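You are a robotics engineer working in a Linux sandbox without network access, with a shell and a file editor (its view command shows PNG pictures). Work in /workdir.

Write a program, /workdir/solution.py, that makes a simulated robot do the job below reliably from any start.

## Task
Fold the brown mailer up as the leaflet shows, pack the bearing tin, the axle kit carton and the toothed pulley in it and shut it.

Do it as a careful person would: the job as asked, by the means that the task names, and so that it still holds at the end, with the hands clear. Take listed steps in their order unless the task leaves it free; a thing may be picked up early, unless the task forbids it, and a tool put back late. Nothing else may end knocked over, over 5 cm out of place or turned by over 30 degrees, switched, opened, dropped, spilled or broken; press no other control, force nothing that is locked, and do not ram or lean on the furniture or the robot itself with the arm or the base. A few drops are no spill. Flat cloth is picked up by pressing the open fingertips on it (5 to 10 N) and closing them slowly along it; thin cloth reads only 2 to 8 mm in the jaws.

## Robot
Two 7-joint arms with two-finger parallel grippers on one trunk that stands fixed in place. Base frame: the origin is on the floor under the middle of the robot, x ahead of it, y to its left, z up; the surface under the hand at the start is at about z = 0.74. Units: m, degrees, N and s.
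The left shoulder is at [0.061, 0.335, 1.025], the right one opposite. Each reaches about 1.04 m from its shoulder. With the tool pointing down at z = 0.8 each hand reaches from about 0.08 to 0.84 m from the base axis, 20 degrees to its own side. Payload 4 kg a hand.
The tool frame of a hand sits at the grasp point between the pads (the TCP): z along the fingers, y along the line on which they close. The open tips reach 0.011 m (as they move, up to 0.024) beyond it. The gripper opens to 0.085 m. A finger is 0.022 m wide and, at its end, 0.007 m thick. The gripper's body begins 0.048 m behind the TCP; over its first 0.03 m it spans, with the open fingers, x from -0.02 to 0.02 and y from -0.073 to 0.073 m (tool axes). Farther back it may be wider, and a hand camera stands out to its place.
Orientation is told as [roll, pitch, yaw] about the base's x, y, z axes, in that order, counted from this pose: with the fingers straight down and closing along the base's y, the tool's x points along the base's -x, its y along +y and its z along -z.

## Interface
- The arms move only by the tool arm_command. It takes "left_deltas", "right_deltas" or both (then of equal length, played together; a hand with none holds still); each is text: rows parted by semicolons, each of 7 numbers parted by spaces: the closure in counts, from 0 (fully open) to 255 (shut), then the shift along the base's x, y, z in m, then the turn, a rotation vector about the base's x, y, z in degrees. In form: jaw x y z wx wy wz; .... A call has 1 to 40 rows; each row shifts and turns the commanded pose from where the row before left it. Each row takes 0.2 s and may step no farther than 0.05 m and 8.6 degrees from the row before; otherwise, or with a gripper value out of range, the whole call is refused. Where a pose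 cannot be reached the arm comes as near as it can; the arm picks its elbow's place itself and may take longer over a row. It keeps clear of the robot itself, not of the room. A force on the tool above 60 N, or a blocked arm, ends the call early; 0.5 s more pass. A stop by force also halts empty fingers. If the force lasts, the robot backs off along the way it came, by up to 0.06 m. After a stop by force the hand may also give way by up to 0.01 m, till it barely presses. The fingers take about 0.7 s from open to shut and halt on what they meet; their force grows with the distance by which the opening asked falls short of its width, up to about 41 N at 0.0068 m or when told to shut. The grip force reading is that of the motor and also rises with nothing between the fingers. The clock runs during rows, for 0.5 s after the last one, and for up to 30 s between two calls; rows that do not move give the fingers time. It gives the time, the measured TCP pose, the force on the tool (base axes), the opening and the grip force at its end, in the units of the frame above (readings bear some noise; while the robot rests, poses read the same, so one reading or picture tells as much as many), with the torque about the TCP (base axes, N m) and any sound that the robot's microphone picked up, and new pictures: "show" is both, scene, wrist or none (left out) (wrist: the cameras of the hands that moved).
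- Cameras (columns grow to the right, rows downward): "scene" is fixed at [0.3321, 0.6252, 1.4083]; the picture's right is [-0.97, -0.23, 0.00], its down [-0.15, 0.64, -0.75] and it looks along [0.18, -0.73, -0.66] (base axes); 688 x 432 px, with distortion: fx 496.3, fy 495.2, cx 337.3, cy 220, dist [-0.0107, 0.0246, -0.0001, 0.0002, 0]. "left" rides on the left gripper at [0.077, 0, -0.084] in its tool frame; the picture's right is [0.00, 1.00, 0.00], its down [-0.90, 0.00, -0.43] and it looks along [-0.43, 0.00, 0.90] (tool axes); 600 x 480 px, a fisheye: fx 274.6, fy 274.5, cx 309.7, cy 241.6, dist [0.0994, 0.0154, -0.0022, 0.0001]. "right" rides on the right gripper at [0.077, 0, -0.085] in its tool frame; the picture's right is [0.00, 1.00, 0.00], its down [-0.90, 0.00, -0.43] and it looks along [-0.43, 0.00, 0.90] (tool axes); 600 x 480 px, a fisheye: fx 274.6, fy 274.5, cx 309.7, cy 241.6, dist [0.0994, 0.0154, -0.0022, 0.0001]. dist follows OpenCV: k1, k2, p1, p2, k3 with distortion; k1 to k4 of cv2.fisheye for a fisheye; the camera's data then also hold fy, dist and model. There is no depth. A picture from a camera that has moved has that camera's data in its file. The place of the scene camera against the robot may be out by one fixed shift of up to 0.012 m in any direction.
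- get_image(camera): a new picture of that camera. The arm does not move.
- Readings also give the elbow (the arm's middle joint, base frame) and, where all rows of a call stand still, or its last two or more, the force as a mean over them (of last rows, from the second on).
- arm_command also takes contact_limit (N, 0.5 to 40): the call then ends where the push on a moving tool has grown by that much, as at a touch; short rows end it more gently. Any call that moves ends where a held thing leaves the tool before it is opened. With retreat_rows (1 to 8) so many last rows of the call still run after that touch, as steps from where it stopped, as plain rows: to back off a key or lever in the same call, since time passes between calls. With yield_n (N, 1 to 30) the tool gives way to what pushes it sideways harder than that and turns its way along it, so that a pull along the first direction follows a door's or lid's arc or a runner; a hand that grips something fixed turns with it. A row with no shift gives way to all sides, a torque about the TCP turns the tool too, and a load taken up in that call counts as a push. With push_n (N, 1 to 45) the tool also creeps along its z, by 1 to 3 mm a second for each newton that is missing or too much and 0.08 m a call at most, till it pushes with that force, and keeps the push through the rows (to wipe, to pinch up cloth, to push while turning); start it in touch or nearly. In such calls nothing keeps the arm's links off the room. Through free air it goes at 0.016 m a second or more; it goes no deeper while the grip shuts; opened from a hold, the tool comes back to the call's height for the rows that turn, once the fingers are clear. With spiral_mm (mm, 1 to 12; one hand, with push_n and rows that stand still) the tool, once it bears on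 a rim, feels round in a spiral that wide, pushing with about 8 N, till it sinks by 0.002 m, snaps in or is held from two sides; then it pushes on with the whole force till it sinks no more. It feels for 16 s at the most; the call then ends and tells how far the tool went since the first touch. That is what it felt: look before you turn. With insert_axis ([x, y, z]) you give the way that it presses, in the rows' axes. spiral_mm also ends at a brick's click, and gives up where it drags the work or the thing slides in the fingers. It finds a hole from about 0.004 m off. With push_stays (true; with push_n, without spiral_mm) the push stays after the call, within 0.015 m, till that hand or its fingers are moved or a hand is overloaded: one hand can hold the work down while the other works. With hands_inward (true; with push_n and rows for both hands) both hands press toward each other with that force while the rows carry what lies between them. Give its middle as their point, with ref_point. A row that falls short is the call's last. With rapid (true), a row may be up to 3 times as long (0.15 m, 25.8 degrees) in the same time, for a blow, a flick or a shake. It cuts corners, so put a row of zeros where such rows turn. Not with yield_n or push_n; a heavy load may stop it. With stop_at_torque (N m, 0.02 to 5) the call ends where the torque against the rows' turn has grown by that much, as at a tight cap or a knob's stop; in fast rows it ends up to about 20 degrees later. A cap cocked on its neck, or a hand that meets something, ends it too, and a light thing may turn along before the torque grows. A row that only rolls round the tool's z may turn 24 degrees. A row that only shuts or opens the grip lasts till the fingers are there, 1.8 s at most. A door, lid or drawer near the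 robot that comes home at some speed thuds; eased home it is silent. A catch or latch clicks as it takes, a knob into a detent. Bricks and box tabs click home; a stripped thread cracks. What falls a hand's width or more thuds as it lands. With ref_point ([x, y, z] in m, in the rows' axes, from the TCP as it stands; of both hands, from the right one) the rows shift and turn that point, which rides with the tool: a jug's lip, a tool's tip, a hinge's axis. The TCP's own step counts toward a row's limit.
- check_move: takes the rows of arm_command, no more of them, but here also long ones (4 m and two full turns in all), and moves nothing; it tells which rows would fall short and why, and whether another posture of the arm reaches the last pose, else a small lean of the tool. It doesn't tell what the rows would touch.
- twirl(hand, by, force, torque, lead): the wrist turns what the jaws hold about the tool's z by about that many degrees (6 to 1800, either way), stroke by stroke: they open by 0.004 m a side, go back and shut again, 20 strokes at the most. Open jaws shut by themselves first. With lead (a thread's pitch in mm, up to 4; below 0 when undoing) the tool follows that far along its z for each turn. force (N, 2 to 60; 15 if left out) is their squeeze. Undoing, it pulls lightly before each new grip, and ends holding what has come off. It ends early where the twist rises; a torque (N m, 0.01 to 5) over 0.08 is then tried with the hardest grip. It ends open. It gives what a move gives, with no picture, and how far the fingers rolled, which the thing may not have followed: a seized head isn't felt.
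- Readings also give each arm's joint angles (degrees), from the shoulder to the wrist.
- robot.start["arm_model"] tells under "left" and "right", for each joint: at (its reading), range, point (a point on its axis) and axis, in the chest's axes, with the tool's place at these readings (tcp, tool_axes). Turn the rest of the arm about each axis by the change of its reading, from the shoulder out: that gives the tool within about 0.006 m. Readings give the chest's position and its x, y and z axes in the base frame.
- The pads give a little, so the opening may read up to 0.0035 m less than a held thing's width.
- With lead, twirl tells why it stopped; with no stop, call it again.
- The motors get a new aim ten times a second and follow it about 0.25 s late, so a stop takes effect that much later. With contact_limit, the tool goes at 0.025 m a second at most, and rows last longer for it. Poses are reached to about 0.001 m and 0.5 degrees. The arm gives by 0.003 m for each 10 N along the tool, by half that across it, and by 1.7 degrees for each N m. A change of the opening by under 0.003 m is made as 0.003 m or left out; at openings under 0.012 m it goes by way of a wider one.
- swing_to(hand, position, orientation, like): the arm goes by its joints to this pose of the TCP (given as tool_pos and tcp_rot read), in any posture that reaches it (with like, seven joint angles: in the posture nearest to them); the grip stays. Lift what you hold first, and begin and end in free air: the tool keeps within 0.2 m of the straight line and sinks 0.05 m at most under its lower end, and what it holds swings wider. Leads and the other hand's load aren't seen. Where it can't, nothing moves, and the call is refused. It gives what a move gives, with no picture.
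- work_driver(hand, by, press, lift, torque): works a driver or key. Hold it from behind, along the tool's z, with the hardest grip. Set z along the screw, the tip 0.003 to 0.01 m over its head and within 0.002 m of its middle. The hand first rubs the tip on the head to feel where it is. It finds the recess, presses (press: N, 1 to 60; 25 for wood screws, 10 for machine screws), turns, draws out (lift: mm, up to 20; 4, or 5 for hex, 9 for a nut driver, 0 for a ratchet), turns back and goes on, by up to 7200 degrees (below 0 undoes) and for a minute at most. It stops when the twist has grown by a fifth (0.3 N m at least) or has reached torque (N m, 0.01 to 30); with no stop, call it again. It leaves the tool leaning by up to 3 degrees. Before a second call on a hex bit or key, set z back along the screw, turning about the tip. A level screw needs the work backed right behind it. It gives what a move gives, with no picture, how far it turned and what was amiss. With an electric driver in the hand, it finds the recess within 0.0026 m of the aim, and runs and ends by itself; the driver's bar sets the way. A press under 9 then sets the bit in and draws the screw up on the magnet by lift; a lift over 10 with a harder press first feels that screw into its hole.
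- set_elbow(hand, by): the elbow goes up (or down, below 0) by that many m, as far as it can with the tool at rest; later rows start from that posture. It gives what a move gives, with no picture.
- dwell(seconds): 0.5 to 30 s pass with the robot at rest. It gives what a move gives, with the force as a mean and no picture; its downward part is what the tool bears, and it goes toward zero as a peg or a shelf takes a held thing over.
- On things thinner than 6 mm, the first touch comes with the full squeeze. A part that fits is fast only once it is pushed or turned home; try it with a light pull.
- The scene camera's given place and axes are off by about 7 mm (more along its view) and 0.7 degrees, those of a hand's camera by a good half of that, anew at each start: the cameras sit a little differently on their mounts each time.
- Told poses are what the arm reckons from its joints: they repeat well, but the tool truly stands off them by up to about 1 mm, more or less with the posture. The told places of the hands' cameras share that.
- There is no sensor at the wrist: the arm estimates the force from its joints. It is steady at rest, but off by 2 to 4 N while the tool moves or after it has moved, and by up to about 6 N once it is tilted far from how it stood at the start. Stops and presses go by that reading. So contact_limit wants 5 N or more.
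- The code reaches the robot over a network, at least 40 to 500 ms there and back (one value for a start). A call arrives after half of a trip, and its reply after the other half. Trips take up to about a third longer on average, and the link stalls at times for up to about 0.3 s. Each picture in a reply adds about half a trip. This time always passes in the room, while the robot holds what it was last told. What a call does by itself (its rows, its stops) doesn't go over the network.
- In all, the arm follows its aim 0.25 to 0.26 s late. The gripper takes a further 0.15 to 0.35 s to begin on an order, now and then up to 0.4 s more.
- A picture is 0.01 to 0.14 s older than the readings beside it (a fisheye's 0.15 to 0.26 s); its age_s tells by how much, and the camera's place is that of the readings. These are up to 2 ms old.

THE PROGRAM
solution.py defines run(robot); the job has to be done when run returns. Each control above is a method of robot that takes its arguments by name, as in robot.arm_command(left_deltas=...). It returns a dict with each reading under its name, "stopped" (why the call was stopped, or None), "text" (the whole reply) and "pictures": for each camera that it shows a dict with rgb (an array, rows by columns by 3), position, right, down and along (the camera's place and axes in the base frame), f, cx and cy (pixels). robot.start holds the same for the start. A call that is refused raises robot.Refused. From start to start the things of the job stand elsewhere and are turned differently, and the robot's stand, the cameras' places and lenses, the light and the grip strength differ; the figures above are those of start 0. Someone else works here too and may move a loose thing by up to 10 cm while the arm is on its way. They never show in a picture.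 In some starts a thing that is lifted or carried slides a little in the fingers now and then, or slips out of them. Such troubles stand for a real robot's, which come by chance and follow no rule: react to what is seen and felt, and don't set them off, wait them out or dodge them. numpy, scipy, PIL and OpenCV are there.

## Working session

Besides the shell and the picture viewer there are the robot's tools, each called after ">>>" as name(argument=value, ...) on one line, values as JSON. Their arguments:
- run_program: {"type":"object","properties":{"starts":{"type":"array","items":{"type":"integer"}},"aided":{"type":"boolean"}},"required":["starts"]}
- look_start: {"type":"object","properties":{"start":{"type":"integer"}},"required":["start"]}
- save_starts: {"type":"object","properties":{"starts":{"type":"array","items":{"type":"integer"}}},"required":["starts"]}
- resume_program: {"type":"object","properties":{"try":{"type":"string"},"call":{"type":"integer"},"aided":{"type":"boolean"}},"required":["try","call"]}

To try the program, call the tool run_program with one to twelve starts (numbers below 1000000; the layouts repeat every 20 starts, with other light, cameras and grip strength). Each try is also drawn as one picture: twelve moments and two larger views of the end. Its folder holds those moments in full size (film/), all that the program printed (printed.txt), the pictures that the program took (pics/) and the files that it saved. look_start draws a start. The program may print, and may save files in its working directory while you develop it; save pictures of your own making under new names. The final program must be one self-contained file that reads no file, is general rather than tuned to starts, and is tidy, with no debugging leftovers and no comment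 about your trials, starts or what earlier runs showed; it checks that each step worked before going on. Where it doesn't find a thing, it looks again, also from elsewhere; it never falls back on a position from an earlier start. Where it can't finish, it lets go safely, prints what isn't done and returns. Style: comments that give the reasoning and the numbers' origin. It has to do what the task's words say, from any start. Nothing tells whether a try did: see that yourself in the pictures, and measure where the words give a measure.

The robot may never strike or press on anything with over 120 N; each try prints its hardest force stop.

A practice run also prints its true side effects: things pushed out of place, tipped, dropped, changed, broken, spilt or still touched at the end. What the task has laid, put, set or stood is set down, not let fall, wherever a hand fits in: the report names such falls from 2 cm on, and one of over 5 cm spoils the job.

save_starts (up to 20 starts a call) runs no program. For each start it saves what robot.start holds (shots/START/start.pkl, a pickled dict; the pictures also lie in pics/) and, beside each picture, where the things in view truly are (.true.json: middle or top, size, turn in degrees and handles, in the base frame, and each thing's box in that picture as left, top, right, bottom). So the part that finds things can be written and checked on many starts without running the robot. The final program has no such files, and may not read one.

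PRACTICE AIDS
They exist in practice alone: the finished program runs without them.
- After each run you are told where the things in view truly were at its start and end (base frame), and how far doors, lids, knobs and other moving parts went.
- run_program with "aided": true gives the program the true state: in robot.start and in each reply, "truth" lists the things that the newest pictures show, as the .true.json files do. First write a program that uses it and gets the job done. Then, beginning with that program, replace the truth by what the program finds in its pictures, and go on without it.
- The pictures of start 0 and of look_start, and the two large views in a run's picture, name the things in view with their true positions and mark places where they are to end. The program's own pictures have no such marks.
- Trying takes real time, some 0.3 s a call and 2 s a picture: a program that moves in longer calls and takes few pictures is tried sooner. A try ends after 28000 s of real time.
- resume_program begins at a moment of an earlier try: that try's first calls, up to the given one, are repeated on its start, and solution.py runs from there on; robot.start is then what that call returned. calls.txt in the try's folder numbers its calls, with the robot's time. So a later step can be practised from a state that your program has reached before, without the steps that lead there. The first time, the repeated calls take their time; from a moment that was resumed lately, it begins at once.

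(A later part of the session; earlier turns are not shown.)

View /tmp/a.png

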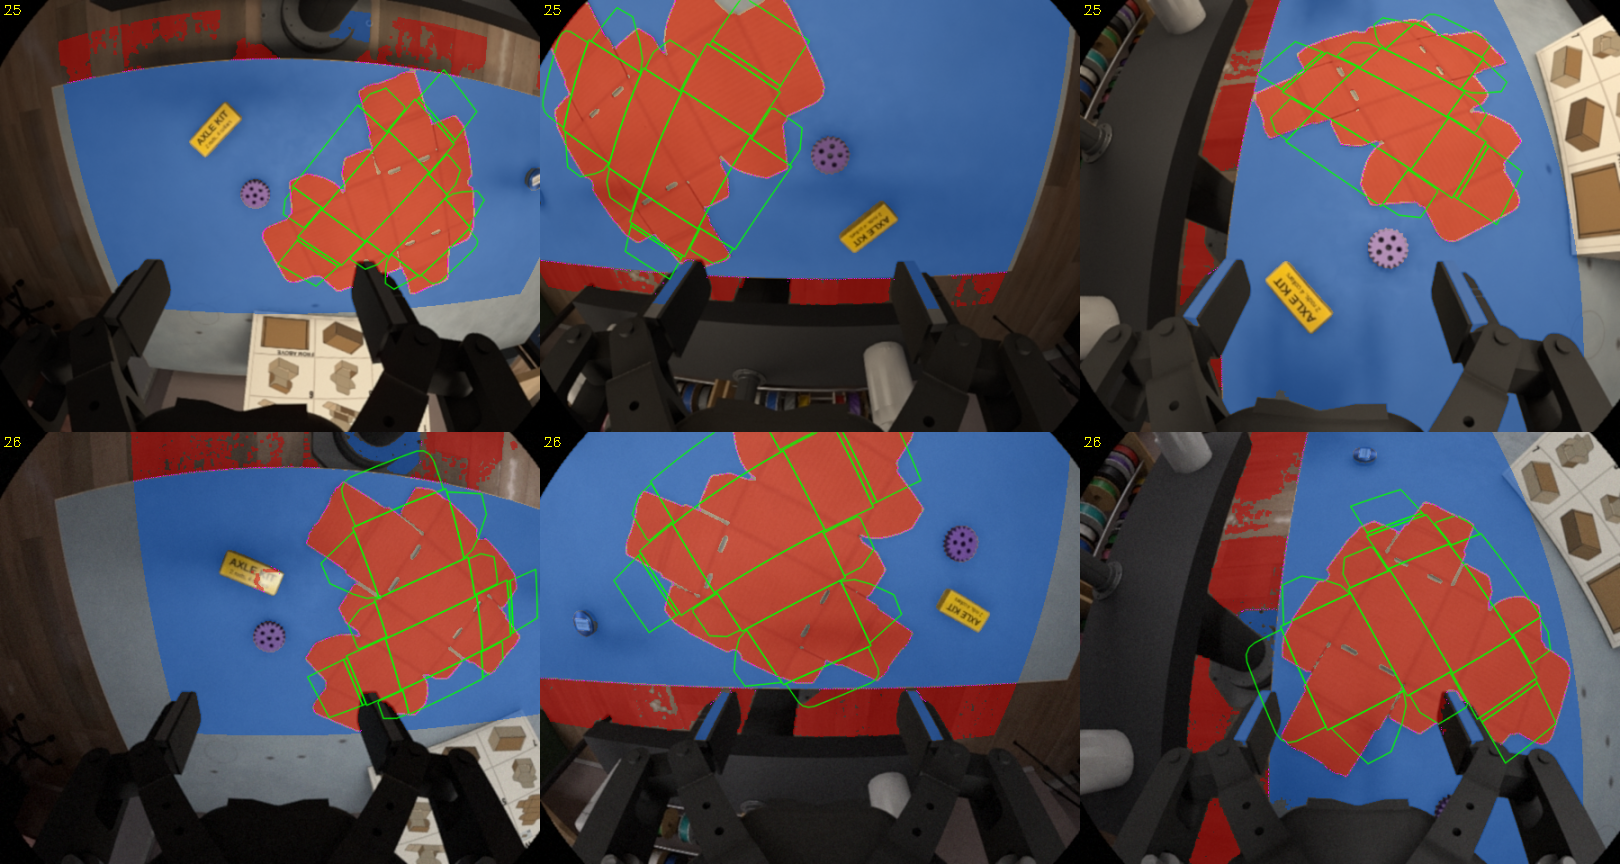

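```bash
cd /workdir; ls -la src dev; wc -l src/*.py
```

```text
dev:
total 152
drwxr-xr-x 3 agent agent 4096 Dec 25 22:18 .
drwxr-xr-x 8 agent agent 4096 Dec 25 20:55 ..
-rw-r--r-- 1 agent agent  948 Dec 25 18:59 cam.py
-rw-r--r-- 1 agent agent 3253 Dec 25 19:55 clear.py
-rw-r--r-- 1 agent agent 1575 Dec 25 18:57 e1.py
-rw-r--r-- 1 agent agent  564 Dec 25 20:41 e10.py
-rw-r--r-- 1 agent agent  722 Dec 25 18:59 e2.py
-rw-r--r-- 1 agent agent 2019 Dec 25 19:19 e3.py
-rw-r--r-- 1 agent agent 1249 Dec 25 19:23 e4.py
-rw-r--r-- 1 agent agent 1102 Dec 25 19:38 e5.py
-rw-r--r-- 1 agent agent 1647 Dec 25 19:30 e6.py
-rw-r--r-- 1 agent agent   63 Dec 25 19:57 e7.py
-rw-r--r-- 1 agent agent   59 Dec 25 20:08 e8.py
-rw-r--r-- 1 agent agent   44 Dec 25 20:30 e9.py
-rw-r--r-- 1 agent agent 1189 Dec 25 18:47 geo.py
-rw-r--r-- 1 agent agent 2299 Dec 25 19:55 geom.py
-rw-r--r-- 1 agent agent  660 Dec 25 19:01 grip.py
-rw-r--r-- 1 agent agent 6398 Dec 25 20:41 job.py
-rw-r--r-- 1 agent agent  311 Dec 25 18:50 leaf.py
-rw-r--r-- 1 agent agent 4451 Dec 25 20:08 lib0.py
-rw-r--r-- 1 agent agent 4701 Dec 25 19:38 lib1.py
-rw-r--r-- 1 agent agent  881 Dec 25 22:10 looks.py
-rwxr-xr-x 1 agent agent  197 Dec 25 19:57 mk.sh
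-rw-r--r-- 1 agent agent 4413 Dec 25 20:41 moves.py
-rw-r--r-- 1 agent agent  744 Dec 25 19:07 outl.py
-rw-r--r-- 1 agent agent  528 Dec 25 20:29 sheet.py
-rw-r--r-- 1 agent agent  667 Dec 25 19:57 t1.py
-rw-r--r-- 1 agent agent  329 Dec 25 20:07 t2.py
-rw-r--r-- 1 agent agent  886 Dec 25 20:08 t3.py
-rw-r--r-- 1 agent agent 1142 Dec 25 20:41 t4.py
-rw-r--r-- 1 agent agent 1418 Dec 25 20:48 t5.py
-rw-r--r-- 1 agent agent  547 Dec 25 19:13 top.py
drwxr-xr-x 2 agent agent 4096 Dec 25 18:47 v
-rw-r--r-- 1 agent agent 1223 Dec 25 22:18 vis.py

src:
total 156
drwxr-xr-x 2 agent agent  4096 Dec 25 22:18 .
drwxr-xr-x 8 agent agent  4096 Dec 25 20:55 ..
-rwxr-xr-x 1 agent agent   210 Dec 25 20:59 build.sh
-rw-r--r-- 1 agent agent  4421 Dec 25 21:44 dry.py
-rw-r--r-- 1 agent agent 51583 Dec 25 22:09 good_028.py
-rw-r--r-- 1 agent agent  1037 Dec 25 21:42 main_dev.py
-rw-r--r-- 1 agent agent  5784 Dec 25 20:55 p1_shape.py
-rw-r--r-- 1 agent agent  6226 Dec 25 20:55 p2_arms.py
-rw-r--r-- 1 agent agent  9537 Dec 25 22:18 p3_eyes.py
-rw-r--r-- 1 agent agent  7686 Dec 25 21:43 p4_moves.py
-rw-r--r-- 1 agent agent 27560 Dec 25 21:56 p5_job.py
-rw-r--r-- 1 agent agent  3165 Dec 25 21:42 stub_eyes.py
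-rw-r--r-- 1 agent agent   149 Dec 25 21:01 sub.py
-rw-r--r-- 1 agent agent  1491 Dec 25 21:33 x1.py
-rw-r--r-- 1 agent agent   893 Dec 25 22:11 x2.py
    69 src/dry.py
  1100 src/good_028.py
    22 src/main_dev.py
   177 src/p1_shape.py
   145 src/p2_arms.py
   194 src/p3_eyes.py
   155 src/p4_moves.py
   545 src/p5_job.py
    54 src/stub_eyes.py
     5 src/sub.py
    20 src/x1.py
    11 src/x2.py
  2497 total
```

```bash
cd /workdir; cat src/p1_shape.py src/p2_arms.py
```

```text
"""Fold the brown mailer as its leaflet shows, pack three things in it and shut it.

Lengths are in mm and angles in degrees. The mailer's own frame has its origin under the middle of
the base panel: u runs toward the right side wall, v toward the lid and w up. A side and the hand
that works on it are both called k (+1 right, -1 left); an end is e (+1 back, -1 front).
"""
import itertools
import re
from collections import namedtuple

import cv2
import numpy as np
from scipy.optimize import least_squares
from scipy.spatial.transform import Rotation

U, V, W = np.eye(3)
RIGHT, LEFT, BACK, FRONT = 1, -1, 1, -1
SIDE = {RIGHT: 'right', LEFT: 'left'}
END = {BACK: 'back', FRONT: 'front'}
TABLE = 740.0  # height of the table top, from the task


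class Trouble(Exception):
    """A step did not come out as it should."""


def sin(a):
    return np.sin(np.radians(a))


def cos(a):
    return np.cos(np.radians(a))


def tan(a):
    return np.tan(np.radians(a))


def norm(a):
    return float(np.linalg.norm(a))


def unit(a):
    return np.asarray(a, float) / norm(a)


def wrap(a, turn=360):
    return (a + turn / 2) % turn - turn / 2


def rot(axis, angle):
    x, y, z = unit(axis)
    K = np.array([[0, -z, y], [z, 0, -x], [-y, x, 0]])
    return np.eye(3) + sin(angle) * K + (1 - cos(angle)) * K @ K


class Frame(namedtuple('Frame', 'x y yaw')):
    """The place of something that lies on the table."""

    @property
    def R(self):
        return rot(W, self.yaw)

    @property
    def origin(self):
        return np.array([self.x, self.y, TABLE])

    def to_base(self, points):
        return np.asarray(points, float) @ self.R.T + self.origin

    def to_local(self, points):
        return (np.asarray(points, float) - self.origin) @ self.R

    def toward(self, other, part):
        return Frame(self.x + part * (other.x - self.x), self.y + part * (other.y - self.y),
                     self.yaw + part * wrap(other.yaw - self.yaw))

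    def apart(self, other, radius=200):
        """About how far a point that far from the origin moves between the two places."""
        turn = abs(np.radians(wrap(other.yaw - self.yaw)))
        return np.hypot(other.x - self.x, other.y - self.y) + radius * turn


# ---------------------------------------------------------------- the mailer

CARD = 3.0  # thickness; the creases lie in the middle of it
BACK_CREASE, LID_CREASE, TUCK_CREASE = 56.5, 125.6, 235.1  # v on the flat blank
WING_CREASE, EAR_CREASE, OUTER_CREASE, INNER_CREASE = 77.0, 85.0, 88.3, 164.0  # u

Panel = namedtuple('Panel', 'parent hinge outward outline')


def wall(e):
    return END[e] + ' wall'


def ear(k, e):
    return '%s %s ear' % (SIDE[k], END[e])


def wing(k):
    return SIDE[k] + ' lid wing'


def side_panels(k):
    return [SIDE[k] + name for name in (' outer wall', ' wall top', ' inner wall')]


def cut_blank():
    """The blank as convex panels, measured on pictures of it lying flat."""
    def band(u, v0, v1):
        return [(-u, v0), (u, v0), (u, v1), (-u, v1)]

    panels = {'base': Panel(None, None, None, band(OUTER_CREASE, -BACK_CREASE, BACK_CREASE))}
    for e in END:
        panels[wall(e)] = Panel('base', (0, e * BACK_CREASE), e * V,
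                                band(EAR_CREASE, e * BACK_CREASE, e * LID_CREASE))
    panels['lid'] = Panel(wall(BACK), (0, LID_CREASE), V, band(WING_CREASE, LID_CREASE, TUCK_CREASE))
    half = [(72.5, TUCK_CREASE)] + [(52.5 + 20 * cos(a), 277.5 + 20 * sin(a)) for a in (0, 30, 60, 90)]
    panels['tuck flap'] = Panel('lid', (0, TUCK_CREASE), V, half + [(-u, v) for u, v in half[::-1]])
    for k in SIDE:
        def add(name, parent, outline):
            panels[name] = Panel(parent, (k * outline[0][0], 0), k * U, [(k * u, v) for u, v in outline])

        def mirrored(half):
            return half + [(u, -v) for u, v in half[::-1]]

        for e in END:
            outline = [(EAR_CREASE, 59.5), (133, 59.5), (136, 63), (136, 107), (111, 121.5), (EAR_CREASE, 122.5)]
            add(ear(k, e), wall(e), [(u, e * v) for u, v in outline])
        outer, top, inner = side_panels(k)
        add(outer, 'base', mirrored([(OUTER_CREASE, 57.5), (157.3, 57.5)]))
        add(top, outer, mirrored([(157.3, 53.5), (INNER_CREASE, 53.5)]))
        add(inner, top, mirrored([(INNER_CREASE, 53.5), (230, 50.5)]))
        add(wing(k), 'lid', [(WING_CREASE, 127), (95, 133), (112, 148), (137, 177), (137, 209), (WING_CREASE, 230)])
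    return panels


PANELS = cut_blank()


def placing(name, angles):
    """(R, t) that takes a panel from its place in the flat blank to its place at these creases."""
    panel = PANELS[name]
    if panel.parent is None:
        return np.eye(3), np.zeros(3)
    parent_R, parent_t = placing(panel.parent, angles)
    hinge = np.array([*panel.hinge, CARD / 2])
    R = rot(np.cross(panel.outward, W), angles.get(name, 0))
    return parent_R @ R, parent_R @ (hinge - R @ hinge) + parent_t


def outer_face(name, angles, u, v, off=0):
    """The point (u, v) of a panel's outer face, stood off from it, and the face's normal."""
    R, t = placing(name, angles)
    return R @ np.array([u, v, -off]) + t, -R @ W


class Mailer:
    """What is known of the mailer: where it lies and how far each crease is bent."""

    def __init__(self):
        self.frame = None
        self.angles = dict.fromkeys(PANELS, 0.0)


class Item:
    """A thing to pack. Its frame's x runs along its length; it is gripped across its width."""

    def __init__(self, name, length, width, is_round):
        self.name, self.length, self.width, self.is_round = name, length, width, is_round
        self.height = 16
        self.frame = None

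    @property
    def radius(self):
        return self.width / 2 if self.is_round else np.hypot(self.length, self.width) / 2


# ---------------------------------------------------------------- the arms

OPEN = 85.0
WRIST = 310.0  # from the TCP back to the wrist, from the arm's model
SHOULDER = {k: np.array([61.0, -k * 335.0, 1025.0]) for k in SIDE}
STRAIGHT_DOWN = np.diag([-1.0, 1.0, -1.0])  # the tool's axes at roll = pitch = yaw = 0


def reach(gap):
    """How far the fingertips stand beyond the TCP: 11 open, 24 shut, on the arc of a 57 mm link."""
    return np.sqrt(57.2 ** 2 - (gap / 2 - 4.9) ** 2) - 32.1 - 0.9 * (1 - gap / OPEN)


def axes(up, camera):
    """Tool axes with the wrist toward `up` and the camera as nearly as may be toward `camera`."""
    z = -unit(up)
    x = unit(camera - z * (z @ camera))
    return np.stack([x, np.cross(z, x), z], 1)


def heading_of(k, R):
    """The hand's roll from 'camera toward the robot', counted the way the wrist is free to go.

    The last joint has about 45 degrees of room to the other side, hence the range -45 to 315.
    """
    x, z = R[:, 0], R[:, 2]
    x = x - x[2] * (z - W) / (z[2] - 1)  # the camera's side once the lean is taken out
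    return (np.degrees(np.arctan2(k * x[1], -x[0])) + 45) % 360 - 45


def upright(k, heading):
    return rot(W, -k * heading) @ STRAIGHT_DOWN


class Pose(namedtuple('Pose', 'tip R gap step', defaults=(OPEN, 40.0))):
    """The point between the fingertips, the tool's axes, the opening, and the mm per row to get there."""

    @property
    def tcp(self):
        return self.tip - self.R[:, 2] * reach(self.gap)

    def shifted(self, by):
        return self._replace(tip=self.tip + by)

    def raised_to(self, height):
        return self.shifted(W * max(0.0, height - self.tip[2]))

    def drawn_back(self, by):
        return self.shifted(-by * self.R[:, 2])

    def slow(self, step):
        return self._replace(step=step)

    def with_gap(self, gap):
        """The hand stays where it is and only the fingers move."""
        return self._replace(tip=self.tcp + self.R[:, 2] * reach(gap), gap=gap)

    def in_base(self, frame):
        return self._replace(tip=frame.to_base(self.tip), R=frame.R @ self.R)

    def in_frame(self, frame):
        return self._replace(tip=frame.to_local(self.tip), R=frame.R.T @ self.R)


def stretch(k, pose):
    """Distance from the shoulder to the wrist; the elbow's range allows 245 to 735."""
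    return norm(pose.tcp - WRIST * pose.R[:, 2] - SHOULDER[k])


class Arms:
    """Turns poses in the base frame into rows, and keeps track of what each hand was last told."""

    def __init__(self, robot):
        self.robot = robot
        self.reading = robot.start
        self.told = {k: self.measured(k) for k in SIDE}
        self.heard = ''

    def gap(self, k):
        return 1000 * self.reading[SIDE[k] + '_finger_gap']

    def force(self, k):
        return np.array(self.reading[SIDE[k] + '_wrist_force'])

    def measured(self, k):
        gap = float(np.clip(self.gap(k), 0, OPEN))
        R = Rotation.from_euler('xyz', self.reading[SIDE[k] + '_tcp_rot'], degrees=True).as_matrix() @ STRAIGHT_DOWN
        return Pose(1000 * np.array(self.reading[SIDE[k] + '_tool_pos']) + R[:, 2] * reach(gap), R, gap)

    def settle(self, k):
        """Take the reading for what the hand was told: right in free air, and after any stop."""
        self.told[k] = self.measured(k).with_gap(self.told[k].gap)

    def rows(self, k, poses):
        """Cuts the way through these poses into steps that a row may take."""
        rows, last = [], self.told[k]
        for pose in poses:
            a, b = heading_of(k, last.R), heading_of(k, pose.R)
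            legs = [pose]
            if abs(a - b) > 150:  # the shortest turn might lead through the wrist's stop
                legs.insert(0, pose._replace(tip=(last.tip + pose.tip) / 2, R=upright(k, (a + b) / 2)))
            for leg in legs:
                turn = Rotation.from_matrix(leg.R @ last.R.T).as_rotvec()
                n = int(max(1, np.ceil(norm(leg.tcp - last.tcp) / leg.step - 1e-6), np.ceil(np.degrees(norm(turn)) / 8)))
                for part in np.arange(1, n + 1) / n:
                    R = Rotation.from_rotvec(turn * part).as_matrix() @ last.R
                    tcp = last.tcp + part * (leg.tcp - last.tcp)
                    rows.append(leg._replace(tip=tcp + R[:, 2] * reach(leg.gap), R=R))
                last = leg
        return rows

    def move(self, ways, **options):
        """Takes each hand through its poses. Returns True if a contact_limit ended the move."""
        plan = {k: self.rows(k, poses) for k, poses in ways.items()}
        length = max(map(len, plan.values()))
        for first in range(0, length, 40):
            deltas = {}
            for k, rows in plan.items():
                text = []
                for i in range(first, min(length, first + 40)):
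                    pose, last = rows[min(i, len(rows) - 1)], self.told[k]
                    turn = np.degrees(Rotation.from_matrix(pose.R @ last.R.T).as_rotvec())
                    jaw = round(255 * (1 - pose.gap / (OPEN + 0.2)))
                    text.append('%d %.6f %.6f %.6f %.4f %.4f %.4f' % (jaw, *(pose.tcp - last.tcp) / 1000, *turn))
                    self.told[k] = pose
                deltas[SIDE[k] + '_deltas'] = ';'.join(text)
            self.reading = self.robot.arm_command(**deltas, **options)
            self.heard += ' '.join(re.findall(r'heard:(.*)', self.reading['text']))
            why = self.reading['stopped'] or ('out of reach' if 'out of reach' in self.reading['text'] else None)
            if why:
                for k in plan:
                    self.settle(k)
                if 'left the tool' in why:
                    # Card that springs off a finger sets this off too; callers check the opening.
                    row = first + int(re.search(r'row (\d+)', why).group(1)) - 1
                    return self.move({k: rows[min(row, len(rows) - 1):] for k, rows in plan.items()}, **options)
                if 'contact_limit' in options and 'reach' not in why:
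                    return True
                raise Trouble('a move ended early: ' + why)
        return False

    def wait(self, seconds):
        self.reading = self.robot.dwell(seconds=seconds)
```

```bash
cd /workdir; cat src/p4_moves.py src/p3_eyes.py
```

```text
# ---------------------------------------------------------------- where the hands go, in the mailer's frame

def on_face(point, normal, R, gap=0.0):
    """The fingertips (each 22 by 7 at its end) just touch a face at that point."""
    return Pose(point + normal * (11 * abs(R[:, 0] @ normal) + (7 + gap / 2) * abs(R[:, 1] @ normal)), R, gap)


def pressing(u, v, up, camera, gap=0.0, w=CARD):
    return on_face(np.array([u, v, w], float), W, axes(up, camera), gap)


def viewing(k):
    """Beside the mailer, clear of the upright lid, with the camera looking in and down on all of it."""
    return Pose(np.array([k * 200.0, -10, 150]), axes(W + k * U, -k * U))


def flap_hold(k):
    """Two fingertips 92 apart on the flat side flap, far enough out for a wing to swing past."""
    return pressing(k * 205, 0, W + 0.55 * k * U, -k * U, OPEN)


def front_grip(k, wall_angle, gap=0.0):
    """The fingers astride the front wall beside its notch, with no camera toward the other hand."""
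    R, t = placing(wall(FRONT), {wall(FRONT): wall_angle})
    return Pose(R @ np.array([k * 30, -102, CARD / 2]) + t, R @ axes(0.3 * k * U - V, k * U), gap)


def tipping(k, pose, angle):
    """The pose turned with the box as that is tipped onto its bottom edge on side k."""
    R, edge = rot(V, k * angle), k * OUTER_CREASE * U
    return pose._replace(tip=edge + R @ (pose.tip - edge), R=R @ pose.R)


def pad_edge_at(point, lean, outward, camera, gap, finger):
    """The end of the outer (+1) or inner (-1) pad at a point, the wrist leaning outward."""
    inward = W * sin(lean) - outward * cos(lean)
    return Pose(point + finger * inward * gap / 2, axes(outward * sin(lean) + W * cos(lean), camera), gap)


def lifting(hinge, outward, length, angle, lean):
    """Where the end of a finger has to be to carry the free edge of a flap up to that angle.

    Nothing gets under card that lies flat, so at first the finger presses on the cut edge (5 mm of
    give in the arm make about 10 N) and lifts it by friction. Once there is room the fingertip
    slides 12 mm under the flap and simply pushes it.
    """
    along, below = outward * cos(angle) + W * sin(angle), outward * sin(angle) - W * cos(angle)
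    point = np.array([*hinge, CARD / 2]) + below * CARD / 2
    if angle >= 70:
        return point + along * (length - 12)
    point += along * (length - np.interp(angle, [20, 45], [5.3, 0]))
    return point - (outward * sin(lean) + W * cos(lean)) * np.interp(angle, [30, 70], [0, 12])


def ear_lift(e, angle):
    """The outer pad of the half-open right hand lifts an ear, which so ends up between the fingers."""
    lean = np.interp(angle, [0, 10], [8, 20])
    return pad_edge_at(lifting((EAR_CREASE, e * 88), U, 51, angle, lean), lean, U, e * V, 36.0, 1)


def ear_grip(e, wall_angle, ear_angle=None, gap=0.0, off=0.0):
    """The right hand holds the right ear of an end wall by its faces.

    The ear is flattened as the wall rises, and bent back a little past 110 degrees, where the hand
    would otherwise come down on the side flap.
    """
    if ear_angle is None:
        ear_angle = np.interp(wall_angle, [0, 88, 110, 146], [80, 0, -5, -25])
    R, t = placing(ear(RIGHT, e), {wall(e): wall_angle, ear(RIGHT, e): ear_angle})
    slant, v = (26, 96) if e == BACK else (16, 101)
    return Pose(R @ np.array([104, e * v, CARD / 2 + off]) + t, R @ axes(U * cos(slant) + e * V * sin(slant), e * V), gap)


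def ear_push(k, e, wall_angle, ear_angle, off=0.0):
    """The shut fingers on the outside of an ear, 30 mm above the wall's crease.

    At the back the hand starts low, to pass under the lid's wing, and ends leaning away from the lid.
    """
    point, normal = outer_face(ear(k, e), {wall(e): wall_angle, ear(k, e): ear_angle},
                               k * (EAR_CREASE + np.interp(ear_angle, [45, 90], [41, 36])), e * (BACK_CREASE + 30), off)
    steps = [-10, 20, 45, 65, 90, 130, 170]
    out = np.interp(ear_angle, steps, [62, 62, 58, 48, 34, 15, 0] if e == BACK else [20, 20, 20, 20, 20, 12, 0])
    forward = np.interp(ear_angle, steps, [-14, -8, 5, 14, 21, 25, 26] if e == BACK else [0, 0, 0, 0, -2, -6, -8])
    return on_face(point, normal, axes(W + k * U * tan(out) - V * tan(forward) / cos(out), -V))


def back_nudge(k, wall_angle, off=0.0):
    """The shut fingers on the outside of the back wall; they come from the side, under the lid's wing."""
    face = outer_face(wall(BACK), {wall(BACK): wall_angle}, k * 68, BACK_CREASE + 52, off)
    return on_face(*face, axes(0.8 * k * U + 0.55 * V + 0.45 * W, V))


def side_scoop(k):
    """The shut fingers 12 mm under the end of a side flap that has been tipped 40 mm off the table."""
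    return Pose(np.array([k * 214.0, -6, 11]), axes(k * U * sin(50) + W * cos(50), -V), 0.0)


def side_fork(k, outer, bend):
    """The inner finger rolls the inner wall over while the outer one comes up behind the outer wall.

    `bend` is the sum of the two upper creases. A crease yields at about 14 degrees, and the one
    nearer the base bears the greater moment, so it takes nearly all of the first 100 degrees.
    """
    inner = np.interp(bend, [0, 26, 103], [0, 13, 13])
    names = side_panels(k)
    total = outer + bend
    point, _ = outer_face(names[2], dict(zip(names, (outer, bend - inner, inner))),
                          k * (INNER_CREASE + np.interp(total, [100, 180], [46, 38])), -6,
                          np.interp(total, [50, 100, 180], [9, 7, 1]))
    return pad_edge_at(point, np.interp(total, [40, 100, 140, 180], [62, 55, 42, 32]), k * U, -V, 57.0, -1)


def side_pinch(k, lean, w, gap=57.0, u=92):
    """The outer pad at the outside of the side wall, the inner one on the inner wall."""
    return pad_edge_at(np.array([k * u, -6.0, w]), lean, k * U, -V, gap, 1)


def wall_pinch(k, gap=0.0):
    """The fingers astride the front half of a finished side wall."""
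    return Pose(np.array([k * 85.0, -22, 48]), axes(W + 0.1 * k * U - 0.05 * V, -V), gap)


def wing_axes(k, angles):
    """The hand comes from the side, a little from above, its pads parallel to the lid."""
    return placing('lid', angles)[0] @ axes(k * U * cos(15) + V * sin(15), V)


def wing_push(k, angles, wing_angle, off=0.0, gap=60.0):
    """The front finger of the open hand on the outside of a wing; the other one is behind the lid."""
    point, normal = outer_face(wing(k), {**angles, wing(k): wing_angle}, k * (WING_CREASE + 48), LID_CREASE + 60, off)
    R = wing_axes(k, angles)
    y = R[:, 1] * np.sign(R[:, 1] @ placing('lid', angles)[0] @ W)
    corners = [-3.5 * y, 3.5 * y, 8.5 * y - 8 * R[:, 2]]  # the fingertip's section; its back is slanted
    stand_off = 11 * abs(R[:, 0] @ normal) + max(-corner @ normal for corner in corners)
    return Pose(point + normal * stand_off - y * (gap / 2 + 3.5), R, gap)


def lid_grip(k, angles, gap=0.0, u=55):
    """The fingers astride the lid and the wing folded flat on it."""
    R, t = placing('lid', angles)
    return Pose(R @ np.array([k * u, LID_CREASE + 70, CARD]) + t, wing_axes(k, angles), gap)


def tuck_push(k, angles, tuck_angle, distance, off=0.0):
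    """The shut fingers on the outside of the tuck flap, that far from its crease."""
    forward = np.interp(tuck_angle + angles['lid'], [60, 180], [0, 28])
    face = outer_face('tuck flap', {**angles, 'tuck flap': tuck_angle}, k * 15, TUCK_CREASE + distance, off)
    return on_face(*face, axes(W + 0.25 * k * U - V * tan(forward), -V))


def lid_press(k, angles, off=0.0):
    """The shut fingers on top of the lid, just behind the tuck flap."""
    return on_face(*outer_face('lid', angles, k * 10, TUCK_CREASE - 15, off), axes(W + 0.25 * k * U - 0.1 * V, -V))


# ---------------------------------------------------------------- the pictures

PIXEL = 1 / 275  # about what one pixel of a hand's camera spans, in radians


def square(n):
    return np.ones((n, n), np.uint8)


def grown(mask, n):
    return cv2.dilate(np.uint8(mask), square(n)) > 0


def opened(mask, n):
    return cv2.morphologyEx(np.uint8(mask), cv2.MORPH_OPEN, square(n)) > 0


def blobs(mask, least):
    """The connected parts of a mask that have at least that many pixels, the largest first."""
    _, labels, stats, _ = cv2.connectedComponentsWithStats(np.uint8(mask))
    areas = stats[1:, cv2.CC_STAT_AREA]
    return [labels == i + 1 for i in np.argsort(-areas) if areas[i] >= least]


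def thinned(rows, most):
    return rows[np.linspace(0, len(rows) - 1, most).astype(int)] if len(rows) > most else rows


class View:
    """A picture from a hand's fisheye camera, its pixels sorted by colour.

    Colours are log ratios of red and blue to green, counted from the table's own, which takes out
    the light and the camera's cast. Card is warmer than the table by about 0.8 (red minus blue).
    """

    def __init__(self, hand, picture):
        self.hand, self.lens = hand, picture
        self.told_at = 1000 * np.array(picture['position'])
        self.told_R = np.stack([picture[axis] for axis in ('right', 'down', 'along')], 1)
        self.mount(np.zeros(6))
        rgb = cv2.GaussianBlur(np.float32(picture['rgb']), (0, 0), 0.7) + 4
        self.pixels = np.moveaxis(np.indices(rgb.shape[:2])[::-1], 0, -1)
        red, blue, light = np.log(rgb[..., 0] / rgb[..., 1]), np.log(rgb[..., 2] / rgb[..., 1]), rgb.mean(2)
        x, y = np.moveaxis(self.on_plane(self.pixels)[..., :2], -1, 0)
        grey = (abs(x - 500) < 150) & (abs(y) < 600) & (abs(red - blue + 0.1) < 0.3) & (abs(red + blue) < 0.3) & (light > 70)
        if grey.sum() < 500:
            grey = light >= np.median(light)
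        self.red, self.blue = red - np.median(red[grey]), blue - np.median(blue[grey])
        self.light = light / np.median(light[grey])
        self.warmth, self.chroma = self.red - self.blue, np.hypot(self.red, self.blue)
        self.hue = np.degrees(np.arctan2(self.blue, self.red))
        self.card = (self.warmth > 0.45) & (abs(self.hue + 50) < 18) & (self.light > 0.12)
        self.table = opened((self.chroma < 0.16) & (self.light > 0.5), 3)

    def mount(self, error):
        """Moves the camera from its told place: a shift and a turn along its own axes."""
        self.at = self.told_at + self.told_R @ error[:3]
        self.R = self.told_R @ Rotation.from_rotvec(np.radians(error[3:])).as_matrix()

    def bent(self, angle):
        return angle * np.polyval([*self.lens['dist'][::-1], 1], angle ** 2)

    def project(self, points):
        x, y, z = np.moveaxis((points - self.at) @ self.R, -1, 0)
        aside = np.hypot(x, y) + 1e-9
        scale = self.bent(np.minimum(np.arctan2(aside, z), 1.5)) / aside
        return np.stack([self.lens['f'] * x * scale + self.lens['cx'], self.lens['fy'] * y * scale + self.lens['cy']], -1)

    def rays(self, pixels):
        """Unit vectors in the camera's axes."""
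        x, y = (pixels[..., 0] - self.lens['cx']) / self.lens['f'], (pixels[..., 1] - self.lens['cy']) / self.lens['fy']
        aside, angles = np.hypot(x, y) + 1e-9, np.linspace(0, 1.5, 300)
        angle = np.interp(aside, self.bent(angles), angles)
        return np.stack([x / aside * np.sin(angle), y / aside * np.sin(angle), np.cos(angle)], -1)

    def on_plane(self, pixels, height=0.0):
        """Where these pixels' rays come down to that height over the table; far off if they never do."""
        rays = self.rays(pixels) @ self.R.T
        return self.at + rays * (TABLE + height - self.at[2]) / np.minimum(rays[..., 2:], -1e-3)

    def sample(self, image, points):
        """The image's values where these points show, and 0 outside the picture."""
        column, row = np.moveaxis(np.round(self.project(points)).astype(int), -1, 0)
        inside = (column >= 0) & (column < image.shape[1]) & (row >= 0) & (row < image.shape[0])
        return np.where(inside, image[row * inside, column * inside], 0)

    def trace(self, near, far):
        """Finds card against the table between these x; beyond, the floor and the leaflet's drawings are brown too."""
        x, y = np.moveaxis(self.on_plane(self.pixels)[..., :2], -1, 0)
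        zone = (x > near) & (x < far) & (abs(y) < 560)
        card = opened(self.card & zone, 3)
        table = sum(blobs(self.table & zone, 600), np.zeros_like(zone))  # but not what shows through the slots
        self.verdict = card.astype(np.int8) - table
        probes = self.pixels[::8, ::8][self.verdict[::8, ::8] != 0]
        self.probes, self.probe_is_card = self.rays(probes), card[probes[:, 1], probes[:, 0]]
        level, between = self.warmth - 0.36, grown(card, 7) & grown(table, 7) & zone
        outline = []
        for step in ((0, 1), (1, 0)):
            beside = np.roll(level, (-step[1], -step[0]), (0, 1))
            crossing = between & (level * beside < 0)
            outline.append(self.pixels[crossing] + np.outer(level[crossing] / (level - beside)[crossing], step))
        self.outline = self.rays(thinned(np.vstack(outline), 700))
        return self


# ---------------------------------------------------------------- matching the mailer to pictures

def slab(outline):
    return np.array([(u, v, w) for w in (0, CARD) for u, v in outline], float)


SLABS = {name: slab(panel.outline) for name, panel in PANELS.items()}
FIRST_CORNER = np.cumsum([0] + [len(corners) for corners in SLABS.values()])


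def corners_at(angles):
    """The corners of all panels in one array, in the mailer's frame."""
    return np.vstack([SLABS[name] @ R.T + t for name in PANELS for R, t in [placing(name, angles)]])


def normals(a, b):
    n = np.cross(a, b)
    return n / np.linalg.norm(n, axis=-1, keepdims=True)


def nearest_edges(view, corners, rays):
    """How many pixels each ray passes outside the mailer's silhouette, and the two corners of the edge it is nearest.

    Each panel is convex, so it shows as a convex cone; the mailer is the union of those cones.
    """
    seen = (corners - view.at) @ view.R
    distance, edges = np.full(len(rays), np.inf), np.zeros((len(rays), 2), int)
    for first, last in zip(FIRST_CORNER, FIRST_CORNER[1:]):
        own = seen[first:last]
        flat = own @ axes(-own.mean(0), np.array([0.6, 0.8, 1e-3]))
        ring = first + cv2.convexHull(np.float32(flat[:, :2] / np.maximum(flat[:, 2:], 1)), returnPoints=False).ravel()
        pairs = np.stack([np.roll(ring, -1), ring], 1)
        outside = rays @ normals(seen[pairs[:, 0]], seen[pairs[:, 1]]).T / PIXEL
        nearer = outside.max(1) < distance
        distance[nearer], edges[nearer] = outside.max(1)[nearer], pairs[outside.argmax(1)[nearer]]
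    return distance, edges


def mismatch(views, corners):
    """The area in which pictures and model disagree about what is card, as a part of the card's area."""
    wrong = 0
    for view in views:
        distance, _ = nearest_edges(view, corners, view.probes)
        wrong += np.sum(np.where(view.probe_is_card, distance, -distance) > 2)
    return wrong / max(1, sum(view.probe_is_card.sum() for view in views))


def fit_outline(views, model, guess, spread):
    """The parameters for which model(parameters), the mailer's corners, best follows the traced outlines.

    Gauss-Newton with weights that shut out points ever nearer the silhouette, so that a hand in
    the way does no harm. `spread` tells how far each parameter may reasonably be from its guess.
    """
    def residuals(values, edges):
        corners, parts = model(values), []
        for view, pairs in zip(views, edges):
            seen = (corners - view.at) @ view.R
            parts.append(np.sum(view.outline * normals(seen[pairs[:, 0]], seen[pairs[:, 1]]), 1) / PIXEL)
        return np.concatenate(parts)

    values = np.array(guess, float)
    for reach_px in (24, 16, 12, 8, 6, 5, 4, 3, 3, 2.5, 2.5):
        corners = model(values)
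        edges = [nearest_edges(view, corners, view.outline)[1] for view in views]
        off = residuals(values, edges)
        slope = np.stack([residuals(values + 0.01 * step, edges) - off for step in np.eye(len(values))], 1) / 0.01
        weight = np.maximum(0, 1 - (off / reach_px) ** 2) ** 2 / 10  # some ten neighbours err together
        prior = 1 / np.square(spread)
        values -= np.linalg.solve(slope.T * weight @ slope + np.diag(prior), slope.T * weight @ off + prior * (values - guess))
    model(values)
    return values


def likely_places(views, angles, xs, ys, yaws, count):
    """Of a grid of places, a few distinct ones at which most of the mailer would show as card."""
    corners = corners_at(angles)
    spots = np.vstack([0.8 * own + 0.2 * own.mean(0) for first, last in zip(FIRST_CORNER, FIRST_CORNER[1:])
                       for own in [corners[(first + last) // 2:last]]])
    origins = np.array([(x, y, TABLE) for x in xs for y in ys], float)
    scores = np.array([sum(view.sample(view.verdict, origins[:, None] + spots @ rot(W, yaw).T).sum(1) for view in views)
                       for yaw in yaws])
    places = []
    for turn, origin in zip(*np.unravel_index(np.argsort(-scores, axis=None)[:300], scores.shape)):
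        place = Frame(*origins[origin, :2], yaws[turn])
        if all(place.apart(other) > 50 for other in places):
            places.append(place)
    return places[:count]
```

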